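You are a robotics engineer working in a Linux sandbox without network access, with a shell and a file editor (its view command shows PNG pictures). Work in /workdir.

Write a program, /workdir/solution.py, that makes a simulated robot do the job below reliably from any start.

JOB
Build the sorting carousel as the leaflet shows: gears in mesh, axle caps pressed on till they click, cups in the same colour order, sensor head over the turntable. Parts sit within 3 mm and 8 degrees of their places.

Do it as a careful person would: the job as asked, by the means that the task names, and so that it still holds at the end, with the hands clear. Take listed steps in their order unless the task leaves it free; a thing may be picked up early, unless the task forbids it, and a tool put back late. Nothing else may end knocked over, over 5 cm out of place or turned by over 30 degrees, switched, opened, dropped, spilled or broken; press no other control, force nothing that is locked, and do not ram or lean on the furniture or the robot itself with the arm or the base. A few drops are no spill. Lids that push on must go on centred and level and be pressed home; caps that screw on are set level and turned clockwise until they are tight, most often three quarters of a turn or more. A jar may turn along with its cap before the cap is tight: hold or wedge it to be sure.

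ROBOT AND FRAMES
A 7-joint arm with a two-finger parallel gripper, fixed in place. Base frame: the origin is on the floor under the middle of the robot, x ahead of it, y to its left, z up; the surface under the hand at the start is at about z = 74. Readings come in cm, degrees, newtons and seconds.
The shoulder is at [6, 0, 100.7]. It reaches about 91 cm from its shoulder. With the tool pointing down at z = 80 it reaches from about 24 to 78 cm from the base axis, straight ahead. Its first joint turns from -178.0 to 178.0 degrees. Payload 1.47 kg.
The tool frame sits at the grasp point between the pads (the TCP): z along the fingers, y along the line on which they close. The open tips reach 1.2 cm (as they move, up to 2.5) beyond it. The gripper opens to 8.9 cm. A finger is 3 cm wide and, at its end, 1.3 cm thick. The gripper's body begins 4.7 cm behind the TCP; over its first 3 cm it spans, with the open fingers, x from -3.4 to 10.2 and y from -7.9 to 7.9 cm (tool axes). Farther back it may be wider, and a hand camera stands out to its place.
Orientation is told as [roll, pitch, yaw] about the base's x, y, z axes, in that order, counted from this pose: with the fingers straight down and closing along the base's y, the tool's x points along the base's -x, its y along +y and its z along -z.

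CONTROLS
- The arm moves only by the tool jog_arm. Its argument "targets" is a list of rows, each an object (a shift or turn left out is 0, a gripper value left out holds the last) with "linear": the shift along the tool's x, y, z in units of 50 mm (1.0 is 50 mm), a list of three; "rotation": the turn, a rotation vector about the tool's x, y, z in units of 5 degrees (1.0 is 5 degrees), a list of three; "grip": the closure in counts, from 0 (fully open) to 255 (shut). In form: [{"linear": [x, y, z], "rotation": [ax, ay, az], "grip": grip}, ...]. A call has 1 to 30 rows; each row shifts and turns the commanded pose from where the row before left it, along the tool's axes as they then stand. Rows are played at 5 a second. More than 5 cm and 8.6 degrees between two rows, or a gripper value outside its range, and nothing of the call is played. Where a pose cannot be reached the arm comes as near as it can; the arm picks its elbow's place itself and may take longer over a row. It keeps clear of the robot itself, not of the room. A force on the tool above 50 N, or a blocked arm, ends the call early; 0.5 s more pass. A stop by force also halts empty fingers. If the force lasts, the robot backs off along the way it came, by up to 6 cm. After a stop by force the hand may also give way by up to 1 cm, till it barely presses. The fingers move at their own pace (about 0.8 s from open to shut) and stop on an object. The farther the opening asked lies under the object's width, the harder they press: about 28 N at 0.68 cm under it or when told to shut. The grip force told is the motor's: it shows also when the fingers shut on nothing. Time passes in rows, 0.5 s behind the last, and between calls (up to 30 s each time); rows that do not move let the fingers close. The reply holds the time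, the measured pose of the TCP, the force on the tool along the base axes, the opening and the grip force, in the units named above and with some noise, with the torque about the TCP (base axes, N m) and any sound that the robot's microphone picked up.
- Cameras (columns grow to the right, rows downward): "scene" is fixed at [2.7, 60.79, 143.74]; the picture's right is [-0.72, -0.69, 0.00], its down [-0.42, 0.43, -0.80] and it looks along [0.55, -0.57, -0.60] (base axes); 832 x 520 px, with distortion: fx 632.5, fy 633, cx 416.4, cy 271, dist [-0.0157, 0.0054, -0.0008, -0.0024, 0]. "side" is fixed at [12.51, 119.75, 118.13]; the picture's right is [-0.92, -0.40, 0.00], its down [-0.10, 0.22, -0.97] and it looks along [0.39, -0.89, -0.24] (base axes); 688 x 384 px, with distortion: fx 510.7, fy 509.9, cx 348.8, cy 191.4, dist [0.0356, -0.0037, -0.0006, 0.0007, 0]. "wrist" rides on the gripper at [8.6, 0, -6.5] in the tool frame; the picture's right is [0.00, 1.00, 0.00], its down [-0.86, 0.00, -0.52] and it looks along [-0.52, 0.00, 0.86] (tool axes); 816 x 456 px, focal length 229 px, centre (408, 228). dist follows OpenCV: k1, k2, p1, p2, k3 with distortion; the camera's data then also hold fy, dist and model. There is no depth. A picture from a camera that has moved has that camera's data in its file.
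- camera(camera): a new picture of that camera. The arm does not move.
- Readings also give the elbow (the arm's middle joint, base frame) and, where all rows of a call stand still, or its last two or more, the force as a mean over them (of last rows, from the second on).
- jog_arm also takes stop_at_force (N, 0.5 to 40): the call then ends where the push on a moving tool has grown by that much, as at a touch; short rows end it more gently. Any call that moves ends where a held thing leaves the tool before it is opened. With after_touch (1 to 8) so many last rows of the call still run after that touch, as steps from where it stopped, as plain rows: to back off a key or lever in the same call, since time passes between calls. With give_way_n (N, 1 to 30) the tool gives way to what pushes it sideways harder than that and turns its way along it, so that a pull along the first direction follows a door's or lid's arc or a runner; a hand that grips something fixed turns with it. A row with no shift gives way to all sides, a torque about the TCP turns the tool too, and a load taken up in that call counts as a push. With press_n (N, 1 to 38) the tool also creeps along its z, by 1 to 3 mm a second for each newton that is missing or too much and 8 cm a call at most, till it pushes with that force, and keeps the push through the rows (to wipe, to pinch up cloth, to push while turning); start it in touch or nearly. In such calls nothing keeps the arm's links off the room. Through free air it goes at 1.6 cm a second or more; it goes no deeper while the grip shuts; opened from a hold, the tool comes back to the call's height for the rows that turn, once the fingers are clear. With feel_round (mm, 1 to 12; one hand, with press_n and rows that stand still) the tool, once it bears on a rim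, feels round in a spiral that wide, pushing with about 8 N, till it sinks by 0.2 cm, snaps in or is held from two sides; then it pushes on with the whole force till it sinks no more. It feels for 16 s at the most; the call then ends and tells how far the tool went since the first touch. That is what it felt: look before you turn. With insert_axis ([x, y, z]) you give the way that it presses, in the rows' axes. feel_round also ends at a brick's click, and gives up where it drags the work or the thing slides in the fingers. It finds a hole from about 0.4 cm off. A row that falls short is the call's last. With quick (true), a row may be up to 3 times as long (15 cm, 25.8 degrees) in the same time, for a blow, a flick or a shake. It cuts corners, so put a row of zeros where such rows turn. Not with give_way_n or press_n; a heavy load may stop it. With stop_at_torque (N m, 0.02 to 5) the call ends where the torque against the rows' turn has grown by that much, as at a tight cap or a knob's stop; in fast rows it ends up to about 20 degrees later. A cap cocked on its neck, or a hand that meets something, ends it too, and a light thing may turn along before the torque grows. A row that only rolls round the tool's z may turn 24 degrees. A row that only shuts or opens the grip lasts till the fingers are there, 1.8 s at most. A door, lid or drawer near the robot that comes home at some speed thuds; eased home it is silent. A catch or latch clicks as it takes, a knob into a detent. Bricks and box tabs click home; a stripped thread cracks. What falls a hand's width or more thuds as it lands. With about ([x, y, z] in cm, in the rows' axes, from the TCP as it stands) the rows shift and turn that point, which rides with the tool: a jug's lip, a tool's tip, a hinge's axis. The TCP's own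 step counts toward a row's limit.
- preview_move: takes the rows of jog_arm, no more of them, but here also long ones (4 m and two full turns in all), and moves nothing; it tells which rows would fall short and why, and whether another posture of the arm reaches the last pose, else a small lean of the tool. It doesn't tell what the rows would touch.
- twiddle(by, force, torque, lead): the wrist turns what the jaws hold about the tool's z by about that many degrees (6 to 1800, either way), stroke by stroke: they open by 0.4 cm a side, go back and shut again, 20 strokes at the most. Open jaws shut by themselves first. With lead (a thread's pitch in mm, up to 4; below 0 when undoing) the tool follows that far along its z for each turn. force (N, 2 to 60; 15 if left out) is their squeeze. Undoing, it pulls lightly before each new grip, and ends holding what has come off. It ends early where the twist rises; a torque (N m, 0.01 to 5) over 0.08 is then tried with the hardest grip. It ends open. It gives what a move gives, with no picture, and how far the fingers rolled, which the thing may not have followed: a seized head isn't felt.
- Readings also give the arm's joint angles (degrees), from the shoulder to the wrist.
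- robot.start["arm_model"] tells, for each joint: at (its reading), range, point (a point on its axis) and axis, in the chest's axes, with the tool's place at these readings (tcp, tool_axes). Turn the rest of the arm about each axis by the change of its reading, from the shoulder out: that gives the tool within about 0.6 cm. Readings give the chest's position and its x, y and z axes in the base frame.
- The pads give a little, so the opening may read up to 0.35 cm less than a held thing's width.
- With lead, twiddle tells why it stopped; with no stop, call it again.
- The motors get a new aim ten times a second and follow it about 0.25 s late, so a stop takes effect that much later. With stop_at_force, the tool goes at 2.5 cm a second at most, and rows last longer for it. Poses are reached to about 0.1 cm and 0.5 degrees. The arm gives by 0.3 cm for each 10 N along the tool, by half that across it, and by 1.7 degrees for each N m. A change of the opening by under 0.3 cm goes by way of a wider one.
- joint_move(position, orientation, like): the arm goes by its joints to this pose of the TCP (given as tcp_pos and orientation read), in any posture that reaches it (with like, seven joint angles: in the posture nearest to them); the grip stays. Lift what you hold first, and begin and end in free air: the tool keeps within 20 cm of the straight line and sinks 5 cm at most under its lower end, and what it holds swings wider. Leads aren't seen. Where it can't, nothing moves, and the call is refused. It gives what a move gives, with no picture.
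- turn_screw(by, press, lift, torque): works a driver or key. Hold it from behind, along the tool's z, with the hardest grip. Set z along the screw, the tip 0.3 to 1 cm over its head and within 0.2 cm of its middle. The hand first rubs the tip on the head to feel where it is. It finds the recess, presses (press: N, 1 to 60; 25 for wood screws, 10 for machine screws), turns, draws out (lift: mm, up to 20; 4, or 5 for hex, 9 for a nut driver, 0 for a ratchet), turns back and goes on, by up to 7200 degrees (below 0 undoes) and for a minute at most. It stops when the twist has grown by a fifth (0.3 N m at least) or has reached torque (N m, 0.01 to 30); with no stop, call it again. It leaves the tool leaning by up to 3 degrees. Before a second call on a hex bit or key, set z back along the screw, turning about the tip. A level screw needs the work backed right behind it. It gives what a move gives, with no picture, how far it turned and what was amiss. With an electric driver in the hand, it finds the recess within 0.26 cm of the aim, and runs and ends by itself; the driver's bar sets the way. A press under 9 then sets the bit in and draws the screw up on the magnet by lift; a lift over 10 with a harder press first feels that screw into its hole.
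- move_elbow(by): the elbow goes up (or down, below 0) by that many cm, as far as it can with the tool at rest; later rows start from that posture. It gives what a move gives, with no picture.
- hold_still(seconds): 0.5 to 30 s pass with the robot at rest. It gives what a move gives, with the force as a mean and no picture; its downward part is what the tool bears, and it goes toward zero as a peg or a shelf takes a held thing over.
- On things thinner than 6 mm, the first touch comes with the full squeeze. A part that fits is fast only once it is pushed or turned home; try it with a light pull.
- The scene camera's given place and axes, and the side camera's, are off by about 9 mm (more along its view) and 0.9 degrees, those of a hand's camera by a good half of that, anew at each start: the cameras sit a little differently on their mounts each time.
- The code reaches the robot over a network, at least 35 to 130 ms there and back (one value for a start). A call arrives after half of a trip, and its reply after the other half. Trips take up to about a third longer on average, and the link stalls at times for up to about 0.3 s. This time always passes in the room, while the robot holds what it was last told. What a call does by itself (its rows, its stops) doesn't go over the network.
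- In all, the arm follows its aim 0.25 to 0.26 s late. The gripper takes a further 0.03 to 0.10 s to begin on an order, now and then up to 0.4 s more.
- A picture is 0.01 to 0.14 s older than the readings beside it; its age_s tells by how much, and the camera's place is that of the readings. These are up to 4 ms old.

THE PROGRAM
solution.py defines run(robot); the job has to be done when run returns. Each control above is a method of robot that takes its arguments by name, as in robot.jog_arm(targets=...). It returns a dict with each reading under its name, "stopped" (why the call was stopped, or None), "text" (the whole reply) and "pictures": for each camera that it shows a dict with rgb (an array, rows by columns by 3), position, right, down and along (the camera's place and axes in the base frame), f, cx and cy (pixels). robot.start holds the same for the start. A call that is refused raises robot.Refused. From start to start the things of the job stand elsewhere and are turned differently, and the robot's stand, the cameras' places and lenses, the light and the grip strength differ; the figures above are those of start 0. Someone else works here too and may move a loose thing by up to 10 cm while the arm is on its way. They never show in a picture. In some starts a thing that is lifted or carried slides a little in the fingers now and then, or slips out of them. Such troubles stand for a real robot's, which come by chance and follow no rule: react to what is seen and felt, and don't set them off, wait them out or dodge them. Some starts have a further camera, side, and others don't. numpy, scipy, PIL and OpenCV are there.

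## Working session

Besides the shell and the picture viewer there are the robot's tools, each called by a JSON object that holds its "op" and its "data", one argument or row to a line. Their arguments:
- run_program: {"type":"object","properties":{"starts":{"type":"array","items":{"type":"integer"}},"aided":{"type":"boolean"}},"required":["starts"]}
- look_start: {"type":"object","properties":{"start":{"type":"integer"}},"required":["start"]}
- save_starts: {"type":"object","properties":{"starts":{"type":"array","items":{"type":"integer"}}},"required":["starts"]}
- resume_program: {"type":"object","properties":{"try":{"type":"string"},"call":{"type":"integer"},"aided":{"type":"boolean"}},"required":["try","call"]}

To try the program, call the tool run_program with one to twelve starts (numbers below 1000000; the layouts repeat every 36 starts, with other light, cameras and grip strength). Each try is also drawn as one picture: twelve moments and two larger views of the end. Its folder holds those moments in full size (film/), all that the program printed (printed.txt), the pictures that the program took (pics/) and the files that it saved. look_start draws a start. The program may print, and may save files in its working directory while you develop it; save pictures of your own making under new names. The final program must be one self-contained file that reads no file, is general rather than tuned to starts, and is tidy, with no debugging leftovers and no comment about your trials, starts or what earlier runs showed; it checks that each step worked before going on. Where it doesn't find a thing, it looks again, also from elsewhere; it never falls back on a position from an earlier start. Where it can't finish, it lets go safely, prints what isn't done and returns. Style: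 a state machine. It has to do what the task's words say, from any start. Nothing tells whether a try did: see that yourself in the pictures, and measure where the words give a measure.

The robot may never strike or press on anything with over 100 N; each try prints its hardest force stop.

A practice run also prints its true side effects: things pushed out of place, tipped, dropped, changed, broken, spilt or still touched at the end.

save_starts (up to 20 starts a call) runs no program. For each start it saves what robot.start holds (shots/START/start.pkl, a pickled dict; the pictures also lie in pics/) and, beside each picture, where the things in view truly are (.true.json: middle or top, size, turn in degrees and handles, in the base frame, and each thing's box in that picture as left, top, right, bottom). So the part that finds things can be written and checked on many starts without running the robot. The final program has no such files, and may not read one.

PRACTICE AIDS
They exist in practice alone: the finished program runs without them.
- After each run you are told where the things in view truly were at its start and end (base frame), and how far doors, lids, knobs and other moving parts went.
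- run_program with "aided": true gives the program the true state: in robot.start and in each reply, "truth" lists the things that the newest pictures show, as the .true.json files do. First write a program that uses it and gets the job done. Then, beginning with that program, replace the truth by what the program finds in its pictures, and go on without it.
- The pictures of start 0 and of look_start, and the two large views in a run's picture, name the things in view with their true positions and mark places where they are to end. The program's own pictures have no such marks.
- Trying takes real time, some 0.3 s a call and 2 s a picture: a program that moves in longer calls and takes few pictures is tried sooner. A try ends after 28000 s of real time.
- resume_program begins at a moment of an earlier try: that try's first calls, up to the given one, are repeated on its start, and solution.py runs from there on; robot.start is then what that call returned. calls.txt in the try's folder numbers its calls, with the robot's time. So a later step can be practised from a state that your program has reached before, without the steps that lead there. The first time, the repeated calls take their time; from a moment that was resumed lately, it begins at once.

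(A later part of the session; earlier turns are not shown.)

```bash
cd /workdir; grep -h began runs/010_*/log.txt; cat > dev/lg.sh <<'E'
#!/bin/bash
# lg.sh run [from-pattern] [lines] : compact log
f=/workdir/runs/$1/log.txt
sed -e 's/; the commanded pose[^|]*//' -e 's/the force on the tool changed by as much as was asked/FORCE/' -e 's/ j37 [^ ]* [^ ]* [0-9.]*s//' -e "s/{'stop_at_force': \([0-9]*\)}/f\1/" -e 's/jog_ //' -e 's/mean force: [^|]*$//' -e 's/^    //' -e 's/  */ /g' $f | grep -v -e "camera off" -e '^next_step' -e '^release' -e '^pick \[' | { if [ -n "$2" ]; then grep -A${3:-30} -m1 "$2"; else cat; fi; } | cut -c1-${4:-260}
E
chmod +x dev/lg.sh; dev/lg.sh 010_start0 "choose \[medium" 90
```

```text
began Mon Dec 21 11:31:23 2026
began Mon Dec 21 11:31:21 2026
choose [medium gear] ->100 cpu 0.0 
#101 19 t 223.8 [71.84, -34.15, 81.96] err [ 0.03 -0.2 -0.07] F [0.1, -0.1, 0.9] o 6.79 
approach [medium gear] ->102 cpu 1.8 [ 73.41 -34.34 74.5 ] yaw 12.6 sure 0.99 cost 1.46 lean 17 twist -13
#103 4 t 226.6 [72.11, -33.98, 80.43] err [-0.12 0.06 -0.12] F [0.7, 0.7, -0.5] o 6.79 
#104 10 f8 t 229.2 [73.33, -34.3, 76.57] err [-0.06 0.03 -0.08] F [0.5, -0.2, -1.5] o 6.79 
#105 2 t 230.1 [73.4, -34.3, 76.74] err [0.01 0.03 0.09] F [-1.0, 0.3, -0.2] o 6.79 
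#106 1 t 231.8 [73.38, -34.32, 76.76] err [-0.02 -0.01 0.06] F [0.8, 0.2, 0.2] o 5.44 
#107 25 t 237.5 [64.18, -2.91, 87.58] err [0.21 0.12 0.15] F [-0.7, -0.4, -0.1] o 5.44 
carry [medium gear] ->108 cpu 0.2 cost 0.00 drop 0 twist -80 inhand 0.89 n=379 [-0. -0.01 0. 0.16 0.01]
#109 7 t 239.6 [64.01, -2.95, 81.52] err [ 0.04 0.08 -0.09] F [-0.4, -0.3, -0.4] o 5.44 
#110 2 t 240.5 [63.91, -3.04, 81.66] err [-0.06 -0.01 0.05] F [0.0, 0.8, -1.2] o 5.44 
#111 11 f7 t 243.3 [63.93, -3.06, 79.14] err [-0.04 -0.03 0.18] F [0.0, 0.1, 4.1] o 5.44 
insert [medium gear] ->111 cpu 0.0 gap -0.02
#112 1 t 245.1 [63.92, -3.05, 79.13] err [-0.05 -0.02 0.17] F [0.9, 1.1, 0.5] o 6.11 
#113 7 t 247.0 [63.26, -5.61, 87.57] err [-0.13 -0.06 0.14] F [-0.6, 0.3, 0.3] o 6.11 
#114 1 t 248.2 [63.26, -5.61, 87.57] err [-0.06 -0.03 0.06] F [0.2, -0.1, 0.2] o 8.9 
check [medium gear] ->115 cpu 0.1 match 0.98 n=394 [-0.01 0.02 -0.03 -0.11]
choose [small gear] ->115 cpu 0.0 
#116 11 t 252.0 [46.36, -10.34, 81.84] err [ 0.07 0.04 -0.08] F [-0.1, 0.4, 0.1] o 5.79 
approach [small gear] ->117 cpu 2.8 [46.59 -9.19 74.5 ] yaw 18.3 sure 0.97 cost 3.64 lean 10 twist -88
#118 4 t 255.3 [46.28, -10.23, 80.47] err [-0.03 -0.05 -0.11] F [-0.3, -0.5, -0.6] o 5.79 
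#119 10 f8 t 257.9 [46.43, -9.58, 76.82] err [-0.06 -0.06 0.14] F [-0.5, -0.2, -0.1] o 5.79 
#120 3 t 259.0 [46.47, -9.5, 76.7] err [-0.02 0.02 0.02] F [1.0, -0.6, 0.4] o 5.79 
#121 1 t 260.7 [46.47, -9.5, 76.7] err [-0.01 0.01 0.01] F [-0.1, 0.1, -0.6] o 4.43 
#122 13 t 264.1 [66.78, -6.49, 87.25] err [-0.16 0.18 -0.07] F [0.7, 0.5, 0.6] o 4.43 
carry [small gear] ->123 cpu 0.3 cost 3.46 drop 0.75 twist -84 inhand 0.92 n=300 [-0.03 -0.01 -0.01 0.71 0.02]
#124 7 t 266.2 [66.98, -6.74, 81.57] err [ 0.04 -0.07 0.02] F [0.0, -0.4, 0.5] o 4.43 
#125 2 t 267.1 [66.85, -6.75, 81.59] err [-0.09 -0.08 0.04] F [0.4, 0.3, -0.3] o 4.43 
#126 2 t 268.1 [66.99, -6.74, 81.57] err [ 0.05 -0.07 0.02] F [0.5, -0.1, -0.1] o 4.43 
#127 2 t 269.1 [66.95, -6.57, 81.58] err [0.01 0.1 0.03] F [0.1, 0.8, -0.1] o 4.43 
#128 2 t 270.1 [67.09, -6.66, 81.56] err [0.15 0.01 0.01] F [0.3, 0.7, 0.4] o 4.43 
#129 8 f7 t 272.2 [66.95, -6.71, 79.62] err [ 0.01 -0.04 -0.03] F [0.2, -0.2, 0.2] o 4.43 
insert [small gear] ->129 cpu 0.0 gap 0.52
#130 1 t 273.2 [66.95, -6.71, 79.63] err [ 0.01 -0.02 -0. ] F [0.1, 0.6, 0.6] o 5.12 
#131 6 t 275.0 [66.81, -7.95, 87.34] err [0.16 0.07 0.02] F [0.3, 0.7, -0.3] o 5.12 
#132 1 t 276.1 [66.81, -7.95, 87.33] err [ 0.07 0.03 -0. ] F [-0.2, -1.0, -0.2] o 8.91 
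check [small gear] ->133 cpu 0.1 match 0.97 n=315 [ 0. -0. 0.02 1.35]
choose [pinion] ->133 cpu 0.0 
#134 14 t 280.3 [64.91, -38.95, 81.97] err [-0.18 -0.17 0.05] F [-0.8, -0.2, 0.1] o 3.9 
approach [pinion] ->135 cpu 2.9 [ 65.92 -38.15 75.9 ] yaw 111.1 sure 0.87 cost 0.81 lean 10 twist -69
#136 3 t 283.8 [64.91, -38.67, 81.84] err [-0.15 0.1 -0.07] F [-0.2, -0.4, -0.3] o 3.9 
#137 10 f8 t 286.4 [65.54, -38.4, 78.05] err [-0.08 -0.03 0.04] F [0.0, 0.5, -0.7] o 3.9 
#138 1 t 287.5 [65.55, -38.4, 78.08] err [-0.02 -0.01 0.05] F [1.2, -0.8, 1.3] o 2.38 
#139 15 t 291.1 [64.84, -9.68, 88.55] err [ 0.03 0.13 -0.13] F [-0.3, 0.2, 0.1] o 2.38 
carry [pinion] ->140 cpu 0.1 cost 0.01 drop 0 twist -28 inhand 0.90 n=206 [-0.04 -0.01 -0.02 0.23 -0.3 ]
#141 5 t 292.8 [64.78, -9.92, 86.08] err [-0.03 -0.11 0.2 ] F [0.1, -0.7, -0.6] o 2.38 
#142 3 t 294.0 [64.78, -9.82, 85.93] err [-0.03 -0.01 0.05] F [-0.2, -0.4, 0.3] o 2.38 
#143 21 f7 t 299.0 [64.85, -9.82, 80.47] err [ 0.04 -0.01 0.19] F [-1.2, 0.2, 1.0] o 2.38 stopped in row 21: FORCE
insert [pinion] ->143 cpu 0.0 gap -0.01
#144 1 t 300.0 [64.93, -9.89, 80.47] err [ 0.08 -0.07 0. ] F [-0.4, 0.1, 0.2] o 3.18 
#145 6 t 301.8 [63.7, -10.17, 87.36] err [-0.01 0.02 0.04] F [-0.6, 0.8, -0.1] o 3.18 
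#146 1 t 303.1 [63.7, -10.17, 87.35] err [-0.01 0.01 0.01] F [-0.3, -0.2, -0.1] o 8.89 
check [pinion] ->147 cpu 0.1 match 0.87 n=424 [ 0.01 -0.01 -0.04 -1.17]
choose [cap for the medium gear] ->147 cpu 0.0 
#148 9 t 306.4 [53.59, -2.21, 81.74] err [ 0.04 -0.02 0.04] F [0.0, 0.3, -0.5] o 3.21 
approach [cap for the medium gear] ->149 cpu 2.5 [53.57 -2.18 74.79] yaw -0.0 sure 1.00 cost 2.15 lean 0 twist -33
#150 4 t 309.5 [53.57, -2.17, 80.53] err [-0. 0.01 -0.12] F [-0.7, 0.7, 0.2] o 3.21 
#151 10 f8 t 312.1 [53.44, -2.24, 76.67] err [-0.13 -0.06 -0.08] F [-0.4, -0.6, 0.0] o 3.21 
#152 3 t 313.3 [53.56, -2.23, 76.65] err [-0.01 -0.05 -0.1 ] F [-0.2, -0.1, -0.3] o 3.21 
#153 2 t 314.2 [53.56, -2.24, 76.66] err [-0.01 -0.06 -0.09] F [-1.1, -0.4, -0.3] o 3.21 
#154 2 t 315.2 [53.56, -2.16, 76.8] err [-0.01 0.02 0.05] F [-0.5, -0.9, 1.2] o 3.21 
#155 1 t 316.4 [53.56, -2.16, 76.8] err [-0.01 0.01 0.02] F [-0.2, 0.3, -0.5] o 1.75 
#156 21 t 321.2 [64.1, -2.97, 87.42] err [0.12 0.03 0.02] F [0.0, 0.2, 0.3] o 1.75 
carry [cap for the medium gear] ->157 cpu 0.2 cost 1.70 drop 0 twist 57 inhand 0.93 n=58 [-0.03 -0.01 -0.02 -0.01 -0. ]
#158 7 t 323.3 [64.05, -3.03, 81.66] err [ 0.07 -0.03 0.01] F [0.9, -0.2, -0.6] o 1.75 
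#159 2 t 324.3 [63.98, -2.93, 81.67] err [0. 0.07 0.02] F [0.8, 0.4, -0.2] o 1.75 
#160 8 f7 t 326.5 [63.95, -3.02, 80.37] err [-0.03 -0.02 0.37] F [1.2, -1.4, 4.4] o 1.75 
#161 10 {'press_n': 30} t 329.0 [64.02, -3.1, 79.93] err [ 0.04 -0.1 -0.07] F [-12.2, -2.2, 30.9] o 1.75 mean force: [-10.26, -1.6, 25.59] | heard: snap
insert [cap for the medium gear] ->161 cpu 0.0 gap -0.27
#162 1 t 330.9 [64.0, -3.08, 79.93] err [-0.02 0.02 0. ] F [0.5, 0.7, 1.0] o 2.48 
#163 6 t 332.6 [63.86, -2.8, 85.27] err [-0.13 0.3 -1.84] F [-1.0, -0.3, -0.1] o 2.45 
Traceback (most recent call last):
 File "solution.py", line 1384, in run
nxt = b.advance(getattr(b, name)) if hasattr(b, 'advance') else getattr(b, name)()
 ~~~~~~~~~~~~~~~~^^
 File "solution.py", line 1247, in release
arm.move(clear, 2.5)
~~~~~~~~^^^^^^^^^^^^
 File "solution.py", line 778, in move
self.follow(glide(self.aim, goal, step))
~~~~~~~~~~~^^^^^^^^^^^^^^^^^^^^^^^^^^^^^
 File "solution.py", line 775, in follow
raise Trouble(f'the arm did not get there ({self.stopped})')
<run_path>.Trouble: the arm did not get there (None)
```

```bash
cd /workdir && ls && wc -l src/*.py dev/* && cat src/10_head.py src/20_kit.py
```

```text
dev
pics
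runs
shots
solution.py
src
start0
tmp
    197 src/10_head.py
    103 src/20_kit.py
    162 src/30_vision.py
    172 src/35_find.py
    177 src/40_arm.py
     95 src/50_world.py
    165 src/60_plan.py
    201 src/70_job.py
      0 dev/__pycache__
     45 dev/ba.py
     34 dev/base.py
      5 dev/build.sh
     15 dev/cam.py
     27 dev/colstat.py
     27 dev/exp_motion.py
     19 dev/geo_cap.py
     34 dev/geo_parts.py
     14 dev/geo_plate.py
     35 dev/geofit.py
    119 dev/harness.py
      4 dev/lg.sh
     12 dev/mont.py
     13 dev/sweep.py
     27 dev/test_start.py
     34 dev/viz.py
   1736 totalwc: dev/__pycache__: Is a directory
```

```bash
cd /workdir && cat src/30_vision.py src/35_find.py
```

```text
# ---------------------------------------------------------------- fitting shapes to pictures

GIVEN_MOUNT = Pose(np.array([[0, -0.8562, -0.5167], [1, 0, 0], [0, -0.5167, 0.8562]]), (8.62, 0, -6.455))


def tip_reach(opening):
    """How far the fingertips, which swing on links, reach beyond the grasp point."""
    return float(np.sqrt(5.5 ** 2 - (opening / 2 - 0.89) ** 2) - 3.0)


def finger_bodies(opening):
    """The pads, fingers, links and palm that stand in the wrist camera's picture."""
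    tip, y = tip_reach(opening), opening / 2
    bodies = [box((-3.6, 3.6), (-5.5, 5.5), (-8, -4.7))]
    for side in (1, -1):
        bodies.append(box((-1.5, 1.5), side * np.array([y, y + 0.75]), (tip - 3, tip)))
        bodies.append(box((-1.5, 1.5), side * np.array([y, y + 1.5]), (tip - 5, tip - 1)))
        bodies.append(np.vstack([box((-1.9, 1.9), side * np.array([y, y + 3.8]), (tip - 6, tip - 3.8)),
                                 box((-1.9, 1.9), side * np.array([1.0, 5.0]), (-7, -6))]))
    return bodies


class View:
    """A wrist picture, with the tool's pose and the camera's mount on the tool."""

    def __init__(self, picture, tool, opening, mount):
        self.rgb = np.asarray(picture['rgb'], np.float32)
        self.focal = picture['f']
        self.centre = np.array([picture['cx'], picture['cy']]) - 0.5
        self.tool, self.mount = tool, mount
        self.fingers = finger_bodies(opening)
        self.smooth = cv2.GaussianBlur(self.rgb, (0, 0), 0.6)

    @property
    def camera(self):
        return self.tool @ self.mount

    def project(self, points, mount=None):
        camera = self.tool @ (mount or self.mount)
        q = (np.asarray(points) - camera.t) @ camera.R
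        return q[..., :2] / np.maximum(q[..., 2:], 0.01) * self.focal + self.centre

    def on_plane(self, pixels, z):
        """Where the rays through the pixels meet the level plane at height z."""
        flat = (np.asarray(pixels) - self.centre) / self.focal
        rays = np.concatenate([flat, np.ones_like(flat[..., :1])], -1) @ self.camera.R.T
        return self.camera.t + rays * (z - self.camera.t[2]) / np.minimum(rays[..., 2:], -0.01)

    def fill(self, bodies):
        """A mask of the pixels that convex bodies, each given by its corners, cover."""
        mask = np.zeros(self.rgb.shape[:2], np.uint8)
        for corners in bodies:
            pixels = np.clip(self.project(corners), -2e4, 2e4)
            cv2.fillConvexPoly(mask, cv2.convexHull((pixels * 16).round().astype(np.int32)), 1, shift=4)
        return mask

    def silhouette(self, shape, pose):
        return self.fill(pose(solid.corners) for solid in shape.solids)

    def open_view(self):
        """The pixels that are clear of the hand and of the picture's border."""
        hand = self.fill(self.tool(body) for body in self.fingers)
        return cv2.dilate(hand, np.ones((5, 5)), borderType=cv2.BORDER_CONSTANT, borderValue=1) == 0

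    @staticmethod
    def mask_at(mask, pixels):
        grid = np.clip(pixels, -9, 9999).astype(np.float32)
        return cv2.remap(mask.view(np.uint8), grid[..., 0], grid[..., 1], cv2.INTER_NEAREST) > 0

    def shows(self, points):
        return self.mask_at(self.open_view, self.project(points)[None])[0]

    def sample(self, pixels):
        grid = pixels.astype(np.float32)
        return cv2.remap(self.smooth, grid[..., 0], grid[..., 1], cv2.INTER_LINEAR, borderMode=cv2.BORDER_REPLICATE)

    def contrast(self, pixels, normals, shades, span=0.7):
        """The step in colour across edges; the last axis but one runs over the edges."""
        step = self.sample(pixels - span * normals) - self.sample(pixels + span * normals)
        return np.where(step @ np.ones(3, np.float32) * shades >= 0, length(step) / np.sqrt(3), 0.0)

    def edges(self, shape, pose, others=()):
        """The shape's visible edge points (own frame), their picture normals and shades."""
        eye = self.camera.t
        own, directions, outward, shades = shape.edges(pose.inverse()(eye))
        if not len(own):
            return own, np.zeros((0, 2)), shades
        points = pose(own)
        seen = self.shows(points)
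        for other, place in others:
            back = place.inverse()
            seen[seen] = ~other.hides(back(points[seen]), back(eye), 0.0)
        pixels = self.project(points)
        along = unit(self.project(pose(own + 0.01 * directions)) - pixels)
        normals = np.c_[along[:, 1], -along[:, 0]]
        out = self.project(pose(own + 0.01 * outward)) - pixels
        normals *= np.where((normals * out).sum(1) < 0, -1, 1)[:, None]
        return own[seen], normals[seen], shades[seen]

    def nearest_edges(self, pixels, normals, shades, reach):
        """How far along each normal the picture's edge lies, and a weight for it."""
        offsets = np.linspace(-reach, reach, int(4 * reach) + 1)
        strength = self.contrast(pixels + offsets[:, None, None] * normals, normals[None], shades)
        inner = strength[1:-1]
        peaks = np.where((inner > strength[:-2]) & (inner >= strength[2:]), inner, 0)
        nearness = np.exp(-(offsets[1:-1, None] / (0.8 * reach)) ** 2)
        k, i = np.argmax(np.sqrt(peaks) * nearness, axis=0), np.arange(len(pixels))
        before, top, after = strength[k, i], strength[k + 1, i], strength[k + 2, i]
        fraction = np.clip(0.5 * (before - after) / np.minimum(before - 2 * top + after, -1e-6), -0.5, 0.5)
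        return offsets[k + 1] + fraction * (offsets[1] - offsets[0]), peaks[k, i] / (peaks[k, i] + 15)


class Fit:
    """A shape's pose in a picture. match is the share of its edges that the picture bears out."""

    def __init__(self, pose, match, count, numbers):
        self.pose, self.match, self.count, self.numbers = pose, match, count, numbers


def fit_edges(views, shape, model, numbers, spreads, reaches=(3, 3, 2, 2, 1.5, 1.5), others=()):
    """Moves a shape till its edges lie on those in the pictures.

    model(numbers) gives the shape's pose and the camera's mount (None: as it is); spreads say
    how far each number is expected to lie from zero.
    """
    numbers, spreads = np.array(numbers, float), np.array(spreads, float)
    match = count = 0
    for reach in reaches:
        pose, mount = model(numbers)
        nudged = [model(numbers + 1e-3 * e) for e in np.eye(len(numbers))]
        slopes, misses, weights = [], [], []
        for view in views:
            view.mount = mount or view.mount
            own, normals, shades = view.edges(shape, pose, others)
            if len(own) < 10:
                continue
            pixels = view.project(pose(own))
            miss, weight = view.nearest_edges(pixels, normals, shades, reach)
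            slopes.append(np.stack([((view.project(p(own), m) - pixels) * normals).sum(1) / 1e-3
                                    for p, m in nudged], axis=1))
            misses.append(miss)
            weights.append(weight)
        if not slopes:
            return Fit(pose, 0.0, 0, numbers)
        slope, miss, weight = np.vstack(slopes), np.concatenate(misses), np.concatenate(weights)
        step, left = np.zeros(len(numbers)), miss
        for _ in range(4):
            w = weight / (1 + (left / (0.3 * reach)) ** 2) ** 2
            step = np.linalg.solve(slope.T * w @ slope + np.diag(spreads ** -2),
                                   slope.T * w @ miss - numbers / spreads ** 2)
            left = miss - slope @ step
        numbers += step
        match, count = float(np.mean((abs(left) < 0.8) & (weight > 0.25))), len(miss)
    return Fit(model(numbers)[0], match, count, numbers)


def on_level(pose):
    """A model for fit_edges: the pose shifted along x and y, and turned about the vertical."""
    return lambda n: (pose.turned((0, 0, n[2]), pose.t).moved((n[0], n[1], 0)), None)


# ---------------------------------------------------------------- finding things

HUES = {'red': (-15, 20), 'orange': (-50, 12), 'gold': (-79, 17), 'green': (-140, 22),
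        'teal': (180, 12), 'blue': (153, 15), 'purple': (63, 25)}
GREY = np.array([-0.06, 0.15])
LYING = turn((0, 90, 0))


def colour_masks(view, table_colour):
    """Which pixels have which colour, judged against the colour of the table."""
    shade = np.log(view.smooth + 3) - np.log(table_colour + 3)
    brightness = shade.mean(-1)
    tint = shade[..., ::2] - shade[..., 1:2]
    off_grey = tint - GREY
    hue, strength = np.degrees(np.arctan2(off_grey[..., 1], off_grey[..., 0])), length(off_grey)
    masks = {name: (abs(wrap(hue - middle)) < width) & (strength > 0.45) for name, (middle, width) in HUES.items()}
    masks['table'] = (length(tint) < 0.16) & (tint[..., 1] < 0.075) & (abs(brightness + 0.1) < 0.5)
    masks['pale'] = (strength < 0.1) & (tint[..., 1] >= 0.075) & (brightness > -0.8)
    masks['dark'] = (brightness < -0.65) & (strength < 0.3)
    return {name: mask & view.open_view for name, mask in masks.items()}


def plan_view(view, frame, xs, ys):
    """The pixels at which a level grid in the frame appears, and whether the picture shows them."""
    pixels = view.project(frame(level(np.array(list(itertools.product(xs, ys))), 0))).reshape(len(xs), len(ys), 2)
    return pixels, view.mask_at(view.open_view, pixels)


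def find_plate(view):
    """The pose of a dark rectangle of the plate's size, which may yet be off by half a turn."""
    xs, ys = np.arange(5, 105, 0.5), np.arange(-90, 90, 0.5)
    pixels, seen = plan_view(view, standing(0, 0, TABLE + PLATE_TOP / 2), xs, ys)
    brightness = view.sample(pixels).mean(-1)
    dark = np.where(seen, brightness < 0.58 * np.median(brightness[seen]), 0.4).astype(np.float32)
    in_reach = abs(np.hypot(xs[:, None], ys) - 65) < 25
    around = level(np.array(list(itertools.product(np.linspace(-20, 20, 81), repeat=2))), 0)
    best = (0, 0, 0, 0)
    for yaw in range(0, 180, 3):
        outside = (abs(standing(0, 0, 0, -yaw)(around)[:, :2]) - np.divide(PLATE_SIZE, 2)).max(1)
        inner, band = outside < 0, (outside > 0) & (outside < 2.5)
        kernel = (inner / inner.sum() - band / band.sum()).reshape(81, 81).astype(np.float32)
        score = cv2.filter2D(dark, -1, kernel) * in_reach
        i, j = np.unravel_index(score.argmax(), score.shape)
        best = max(best, (score[i, j], xs[i], ys[j], yaw))
    score, x, y, yaw = best
    if score < 0.45:
        return None
    return standing(x, y, TABLE, yaw)


def calibrate(views, guess):
    """The fit of the plate, and the camera's mount, that explain all the views of the plate."""
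    def brightness_of_socket(yaw):
        socket = standing(*guess.t, yaw)(along_loop(level(rectangle(2, 2, SOCKET), SOCKET_TOP), 0.3)[0])
        return np.mean([view.sample(view.project(socket)[None]).mean() for view in views])

    def model(n):
        return (standing(guess.t[0] + n[0], guess.t[1] + n[1], TABLE + n[2], yaw + n[3]),
                GIVEN_MOUNT @ Pose(turn(n[4:7]), n[7:10]))

    yaw = max(guess.yaw, guess.yaw + 180, key=brightness_of_socket)
    fit = fit_edges(views, PLATE, model, np.zeros(10), (2, 2, 0.005, 3, 1, 1, 1, 0.7, 0.7, 0.7),
                    (16, 12, 10, 8, 6, 4, 3, 2, 1.5, 1.5, 1.5))
    return fit, model(fit.numbers)[1]


def table_colour_around(views, plate):
    ring = plate(along_loop(level(rectangle(PLATE_SIZE[0] + 6, PLATE_SIZE[1] + 6), 0), 0.5)[0])
    return np.median(np.vstack([view.sample(view.project(ring)[None])[0][view.shows(ring)] for view in views]), 0)


class Part:
    """A part where it was last seen; sureness is 0 to 1, distance that of the camera then."""

    def __init__(self, kind, pose, sureness=1.0, distance=0.0):
        self.kind, self.pose, self.sureness, self.distance = kind, pose, sureness, distance

    @property
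    def corners(self):
        return self.pose(self.kind.shape.corners)

    @property
    def middle(self):
        return self.pose(self.kind.shape.middle)


def resting(shape, attitude, yaw, place):
    """The pose of a shape that rests in this attitude with its middle over the place."""
    R = turn((0, 0, yaw)) @ attitude
    middle = R @ shape.middle
    return Pose(R, place - (middle[0], middle[1], (shape.corners @ R[2]).min()))


def best_start(view, shape, poses, reach, others=()):
    """Of these poses, each shifted by up to reach cm, the one on the strongest edges."""
    stride = max(1.0, reach / 3 * view.focal / length(poses[0](shape.middle) - view.camera.t))
    shifts = stride * np.array(list(itertools.product(range(-3, 4) if reach else [0], repeat=2)))
    best, best_score = poses[0], 0
    for pose in poses:
        own, normals, shades = view.edges(shape, pose, others)
        if len(own) < 10:
            continue
        contrast = view.contrast(view.project(pose(own)) + shifts[:, None], normals[None], shades, 0.7 * stride)
        scores = (contrast / (contrast + 20)).mean(1)
        if scores.max() > best_score:
            middle = pose(shape.middle)
            shifted = view.on_plane(view.project(middle) + shifts[scores.argmax()], middle[2])
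            best, best_score = pose.moved(shifted - middle), scores.max()
    return best


def spun(pose, shape, angles):
    return [pose.turned((0, 0, angle), pose(shape.middle)) for angle in angles]


def fit_resting(view, kind, guess, others=()):
    """Fits a part that rests near the guess, turned any way about the vertical."""
    shape, upright = kind.shape, guess.R[2, 2] > 0.9
    period = kind.period if upright else 180 if kind.name == 'mast' else 360

    def refined(start):
        return fit_edges([view], shape, on_level(start), np.zeros(3), (0.5, 0.5, 5 if period else 0.01), others=others)

    angles = np.arange(6) * kind.pitch / 6 if kind.pitch and upright else np.arange(0, min(period, 180) or 1, 6)
    halves = (0, 180) if period == 360 else (0,)
    fit = max((refined(best_start(view, shape, spun(guess, shape, angles + half), 0.25 if kind.pitch else 0.5, others))
               for half in halves), key=lambda fit: fit.match)
    if kind.pitch and upright:
        fit.pose = best_start(view, shape, spun(fit.pose, shape, np.arange(0, period - 1, kind.pitch)), 0, others)
    return fit


def judge(view, masks, kind, fit):
    """How sure it is, from 0 to 1, that a fitted outline is a loose part of this kind."""
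    inside = (view.silhouette(kind.shape, fit.pose) > 0) & view.open_view
    hull = view.fill([fit.pose(kind.shape.corners)])
    ring = (cv2.dilate(hull, np.ones((17, 17))) > cv2.dilate(hull, np.ones((9, 9)))) & view.open_view
    if fit.count < 30 or not inside.any() or not ring.any():
        return 0.0
    own = mask_of(kind, masks)
    return fit.match * min(1, own[inside].mean() / 0.6) * min(1, masks['table'][ring].mean() / 0.5)


def mask_of(kind, masks):
    return masks['dark'] | masks['red'] if kind.name == 'crank' else masks[kind.colour]


def blobs(mask):
    """The middle (column, row) and the area of each patch in a mask."""
    closed = cv2.morphologyEx(mask.astype(np.uint8), cv2.MORPH_CLOSE, np.ones((3, 3)))
    _, _, stats, middles = cv2.connectedComponentsWithStats(cv2.morphologyEx(closed, cv2.MORPH_OPEN, np.ones((3, 3))))
    return [(middle, area) for middle, area in zip(middles[1:], stats[1:, cv2.CC_STAT_AREA]) if area >= 25]


def find_parts(view, masks, kind, floor, wanted):
    """The loose parts of a kind in the picture, at places that pass the test wanted."""
    shape, found = kind.shape, []
    attitude = LYING if kind.name == 'mast' else np.eye(3)
    for pixel, area in blobs(mask_of(kind, masks)):
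        height = resting(shape, attitude, 0, np.zeros(3))(shape.middle)[2]
        place = view.on_plane(pixel, floor + height) - height * UP
        if not wanted(place):
            continue
        rows, columns = np.nonzero(view.silhouette(shape, resting(shape, attitude, 0, place)))
        if not 0.35 * len(rows) < area < 2.2 * len(rows):
            continue
        place = view.on_plane(2 * pixel - (columns.mean(), rows.mean()), floor + height) - height * UP
        fit = fit_resting(view, kind, resting(shape, attitude, 0, place))
        found.append(Part(kind, fit.pose, judge(view, masks, kind, fit), length(place - view.camera.t)))
    return [part for part in found if part.sureness > 0.45]
```

```bash
cd /workdir && cat src/40_arm.py src/50_world.py
```

```text
# ---------------------------------------------------------------- the arm

SHOULDER = np.array([6.0, 0.0, 100.7])
UPPER_ARM, FOREARM, WRIST_OFFSET, HAND_LENGTH = 29.8, 35.1, 7.6, 24.7
FINGERS_DOWN = np.diag([-1.0, 1.0, -1.0])
WIDEST = 8.85


class Trouble(Exception):
    """A step did not go as it should."""


def pointing(position, axis, twist):
    """A tool pose; at twist 0 the camera is on the side away from the robot."""
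    outward = heading(position - SHOULDER)
    swing = np.cross(-UP, axis)
    lean = turn(unit(swing) * np.degrees(np.arctan2(length(swing), -axis[2])))
    return Pose(lean @ np.c_[toward(outward), toward(outward - 90), -UP] @ turn((0, 0, twist)), position)


def twist_of(tool):
    return heading(pointing(tool.t, tool.R[:, 2], 0).R.T @ tool.R[:, 0])


def glide(start, end, step=4.0):
    """Tool poses, one for each row, that ease from start to end without winding up the wrist."""
    first, last = twist_of(start), twist_of(end)
    turning = (abs(last - first - heading(end.t - SHOULDER) + heading(start.t - SHOULDER))
               + 65 * length(end.R[:, 2] - start.R[:, 2]))
    need = max(length(end.t - start.t) / step, turning / 7)
    while True:
        k = np.arange(int(need + 2.6))
        shares = np.minimum(np.minimum(k + 1, len(k) - k) / 2.5, 1).cumsum()
        poses = [pointing(start.t + f * (end.t - start.t), unit(start.R[:, 2] + f * (end.R[:, 2] - start.R[:, 2])),
                          first + f * (last - first)) for f in shares / shares[-1]]
        if all(length(turn_between(a.R, b.R)) < 8.3 for a, b in zip([start] + poses, poses)):
            return poses
        need += 2


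def back_off(tool, rise):
    """The tool drawn back along its own axis till it is that much higher."""
    return tool.moved(tool.R[:, 2] * rise / tool.R[2, 2])


def penalty(value, easy, limit):
    """0 up to easy, 1 at the limit, and prohibitive beyond it."""
    share = max(0.0, (value - easy) / (limit - easy))
    return share ** 2 if share <= 1 else 10 * share


def strain(tool):
    """A cost for nearness to the ends of the arm's reach and of its wrist joints."""
    axis = tool.R[:, 2]
    wrist = flange = tool.t - HAND_LENGTH * axis
    for _ in range(3):
        span, ahead = length(wrist - SHOULDER), unit(wrist - SHOULDER)
        along = (UPPER_ARM ** 2 - FOREARM ** 2 + span ** 2) / (2 * span)
        elbow = SHOULDER + along * ahead + np.sqrt(max(UPPER_ARM ** 2 - along ** 2, 0)) * unit(UP - ahead[2] * ahead)
        forearm = unit(wrist - elbow)
        outward = unit(forearm - (forearm @ axis) * axis)
        wrist = flange - WRIST_OFFSET * outward
    span, bend = length(wrist - SHOULDER), np.degrees(np.arccos(forearm @ axis))
    roll = max(abs(heading(outward @ tool.R)), abs(twist_of(tool)))
    return penalty(span, 61.5, 64.2) + penalty(-span, -24, -16) + penalty(-bend, -25, -8) + penalty(roll, 110, 155)


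def hand_boxes(opening):
    """Low and high corners of boxes round finger, link, palm, camera and wrist (the half with y > 0)."""
    tip, y = tip_reach(opening), opening / 2
    boxes = np.array([(-1.5, y, tip - 5, 1.5, y + 1.3, tip), (-1.9, y, tip - 7, 1.9, y + 3.6, tip - 3.3),
                      (-3.5, -5.5, -15, 3.5, 5.5, -4.7), (0, -4.6, -12, 10.3, 4.6, -4.7), (-5, -5, -30, 5, 5, -15)])
    return boxes[:, :3], boxes[:, 3:]


def hand_corners(opening):
    return np.vstack([box((a[0], b[0]), (-b[1], b[1]), (a[2], b[2])) for a, b in zip(*hand_boxes(opening))])


def clearance(tool, opening, points):
    """The distance from the hand to the nearest of the points; below 0 if one is inside it."""
    if not len(points):
        return np.inf
    own = tool.R.T @ (points - tool.t).T
    own[1] = abs(own[1])
    low, high = hand_boxes(opening)
    outside = np.maximum(low[..., None] - own, own - high[..., None])
    return (np.sqrt((np.maximum(outside, 0) ** 2).sum(1)) + np.minimum(outside.max(1), 0)).min()


class Arm:
    """The robot's controls in terms of poses. aim is the commanded pose, pose the measured one."""

    def __init__(self, robot):
        self.robot, self.mount, self.grip = robot, GIVEN_MOUNT, 0
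        self.read(robot.start)
        self.aim = self.pose
        self.camera_offset = self.pose.t - self.tool_in(robot.start['pictures']['wrist']).t

    def read(self, reply):
        attitude = Rotation.from_euler('xyz', reply['orientation'], degrees=True).as_matrix()
        self.pose = Pose(attitude @ FINGERS_DOWN, reply['tcp_pos'])
        self.opening, self.force = reply['opening'], np.array(reply['contact_force'])
        self.stopped, self.joints = reply['stopped'], reply['joint angles']
        self.clicked = 'click' in reply['text'].lower()

    @staticmethod
    def tool_in(picture):
        axes = Rotation.from_matrix(np.c_[picture['right'], picture['down'], picture['along']])
        return Pose(axes.as_matrix(), picture['position']) @ GIVEN_MOUNT.inverse()

    def view_of(self, picture):
        return View(picture, self.tool_in(picture).moved(self.camera_offset), self.opening, self.mount)

    def look(self):
        return self.view_of(self.robot.camera(camera='wrist')['pictures']['wrist'])

    def play(self, poses, **options):
        """Plays one row for each pose. Tells whether all of them were played."""
        for first in range(0, len(poses), 30):
            rows, way = [], length(poses[-1].t - self.aim.t)
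            for pose in poses[first:first + 30]:
                rows.append({'linear': ((pose.t - self.aim.t) @ self.aim.R / 5).round(5).tolist(),
                             'rotation': (turn_between(self.aim.R, pose.R) @ self.aim.R / 5).round(5).tolist(),
                             'grip': self.grip})
                self.aim = pose
            self.read(self.robot.jog_arm(targets=rows, **options))
            miss, slant = self.pose.t - self.aim.t, turn_between(self.aim.R, self.pose.R)
            if self.stopped or length(miss) > 0.9 or length(slant) > 2.5 or 'press_n' in options:
                self.aim = self.pose
                return False
            if length(self.force) < 3 and way > 0.01:
                self.aim = self.aim.turned(0.3 * slant, self.aim.t).moved(0.55 * miss)
        return True

    def follow(self, poses):
        """Goes through free air and comes to rest."""
        if not self.play(poses + poses[-1:]):
            raise Trouble(f'the arm did not get there ({self.stopped})')

    def move(self, goal, step=4.0):
        self.follow(glide(self.aim, goal, step))

    def settle(self, goal, within=0.08):
        """Corrects a small miss."""
        for _ in range(4):
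            if length(self.pose.t - goal.t) > within and length(self.force) < 3:
                self.play(glide(self.aim, goal, 0.2))

    def creep(self, goal, force, step=0.3):
        """Goes slowly, and only till something pushes back. Tells whether it got there."""
        return self.play(glide(self.aim, goal, step), stop_at_force=force)

    def press(self, force, rows=3, **options):
        """Pushes straight down with a steady force."""
        self.play([self.aim] * rows, press_n=force, insert_axis=(-self.aim.R[2]).round(4).tolist(), **options)

    def ask_opening(self, opening):
        """The fingers go to this opening during the next move."""
        self.grip = int(np.interp(opening, (0, 0.81, 1.88, 3.69, 5.4, 7.21, WIDEST), (255, 230, 200, 150, 100, 50, 0)))

    def set_opening(self, opening):
        self.ask_opening(opening)
        self.play([self.aim])

    def unwind(self):
        """Brings the arm to its plain posture, elbow up and camera outward, with the tool in place."""
        outward = heading(self.pose.t - SHOULDER)
        self.read(self.robot.joint_move(position=self.pose.t.tolist(), orientation=[0, 0, wrap(outward + 180)],
                                        like=[outward, 0, 0, 100, 0, 80, 0]))
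        self.aim = self.pose

    def tidy_elbow(self):
        if abs(self.joints[2]) > 45:
            self.read(self.robot.move_elbow(by=8))


# ---------------------------------------------------------------- what is where

def columns(tops, spacing=1.5):
    """Points that stand for upright things, given points on their tops."""
    return np.vstack([tops[tops[:, 2] - drop > TABLE] - drop * UP for drop in np.arange(0, 30, spacing)])


def bulk(shape, pose):
    """Points on the outside of a thing."""
    tops = [pose(rim.points) for rim in shape.rims]
    for solid in shape.solids:
        corners = pose(solid.corners)
        outline = cv2.convexHull(corners[:, :2].astype(np.float32))[:, 0]
        tops.append(along_loop(level(outline, corners[:, 2].max()), 0.25)[0])
    tops = np.vstack(tops)
    return columns(tops[np.unique((tops / 0.3).round(), axis=0, return_index=True)[1]])


class World:
    """The plate, the parts on and around it, and a map of the bare table."""

    XS, YS = np.arange(-70, 70.0), np.arange(-45, 45.0)

    def __init__(self, plate, table_colour):
        self.plate, self.table_colour = plate, table_colour
        self.floor = plate.t[2]
        self.loose, self.built = [], {}
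        self.cells = plate(level(np.array(list(itertools.product(self.XS, self.YS))), 0))
        self.bare = self.off_plate(self.cells) < 1.5
        self.seen = self.bare.copy()

    def off_plate(self, points):
        return (abs(self.plate.inverse()(points)[..., :2]) - np.divide(PLATE_SIZE, 2)).max(-1)

    def assembly(self):
        return [(PLATE, self.plate)] + [(part.kind.shape, part.pose) for part in self.built.values()]

    def note(self, view, kinds):
        """Takes from a picture where the table is bare and where loose parts of these kinds lie."""
        masks = colour_masks(view, self.table_colour)
        self.seen |= view.shows(self.cells)
        self.bare |= view.mask_at(masks['table'], view.project(self.cells)[None])[0]
        self.loose = [part for part in self.loose if not self.is_gone(part, view, masks)]
        for kind in kinds:
            for part in find_parts(view, masks, kind, self.floor, lambda place: self.is_news(kind, place, view)):
                self.add(part)
        return masks

    @staticmethod
    def is_gone(part, view, masks):
        inside = (view.silhouette(part.kind.shape, part.pose) > 0) & view.open_view
        return view.shows(part.middle[None])[0] and inside.sum() > 40 and masks['table'][inside].mean() > 0.6

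    def is_news(self, kind, place, view):
        x, y, _ = self.plate.inverse()(place)
        distance = length(place - view.camera.t)
        known = any(length((part.middle - place)[:2]) < 0.8 and part.sureness > 0.7 and part.distance < 1.4 * distance
                    for part in self.loose)
        return abs(x) < 60 and -40 < y < 28 and distance < 50 and self.off_plate(place) > 0 and not known

    def add(self, part):
        """Remembers a part, unless something surer is known to be in its place."""
        rivals = [old for old in self.loose
                  if length((old.middle - part.middle)[:2]) < max(1.4, old.kind.shape.inner, part.kind.shape.inner)]
        if all(part.sureness + 0.15 * (old.kind is part.kind) > old.sureness for old in rivals):
            self.loose = [old for old in self.loose if old not in rivals] + [part]
            if part.sureness > 0.6:
                self.bare |= cKDTree(bulk(part.kind.shape, part.pose)[:, :2]).query(self.cells[:, :2])[0] < 1.7

    def obstacles(self, but=None):
        """Points on the plate and on the parts."""
        things = self.assembly() + [(part.kind.shape, part.pose) for part in self.loose if part is not but]
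        return np.vstack([bulk(shape, pose) for shape, pose in things])

    def surroundings(self):
        """Points on the unknown things that border the bare table.

        They count as tall, except behind the plate, where the leaflet leans back. The table's
        near edge has only air beyond it.
        """
        bare, seen = (cells.reshape(len(self.XS), -1) for cells in (self.bare, self.seen))
        near_edge = self.YS[np.argmax(bare.sum(0) > 25)]
        taken = cv2.morphologyEx((~bare & seen & (self.YS > near_edge + 2)).view(np.uint8), cv2.MORPH_OPEN, np.ones((2, 2)))
        depth = cv2.distanceTransform(taken, cv2.DIST_L2, 3)
        behind = (self.YS > PLATE_SIZE[1] / 2 + 2) & (abs(self.XS) < 25)[:, None]
        heights = np.where(behind, np.minimum(1.8 * depth + 1, 25), 25 * (depth < 2.5)) * taken
        heights[::2, ::2] = heights[1::2, 1::2] = 0
        return columns((self.cells + heights.reshape(-1, 1) * UP)[heights.ravel() > 0], 3.0)

    @property
    def ceiling(self):
        """A height above everything on the plate."""
        return max(pose(shape.corners)[:, 2].max() for shape, pose in self.assembly()) + 1.3
```

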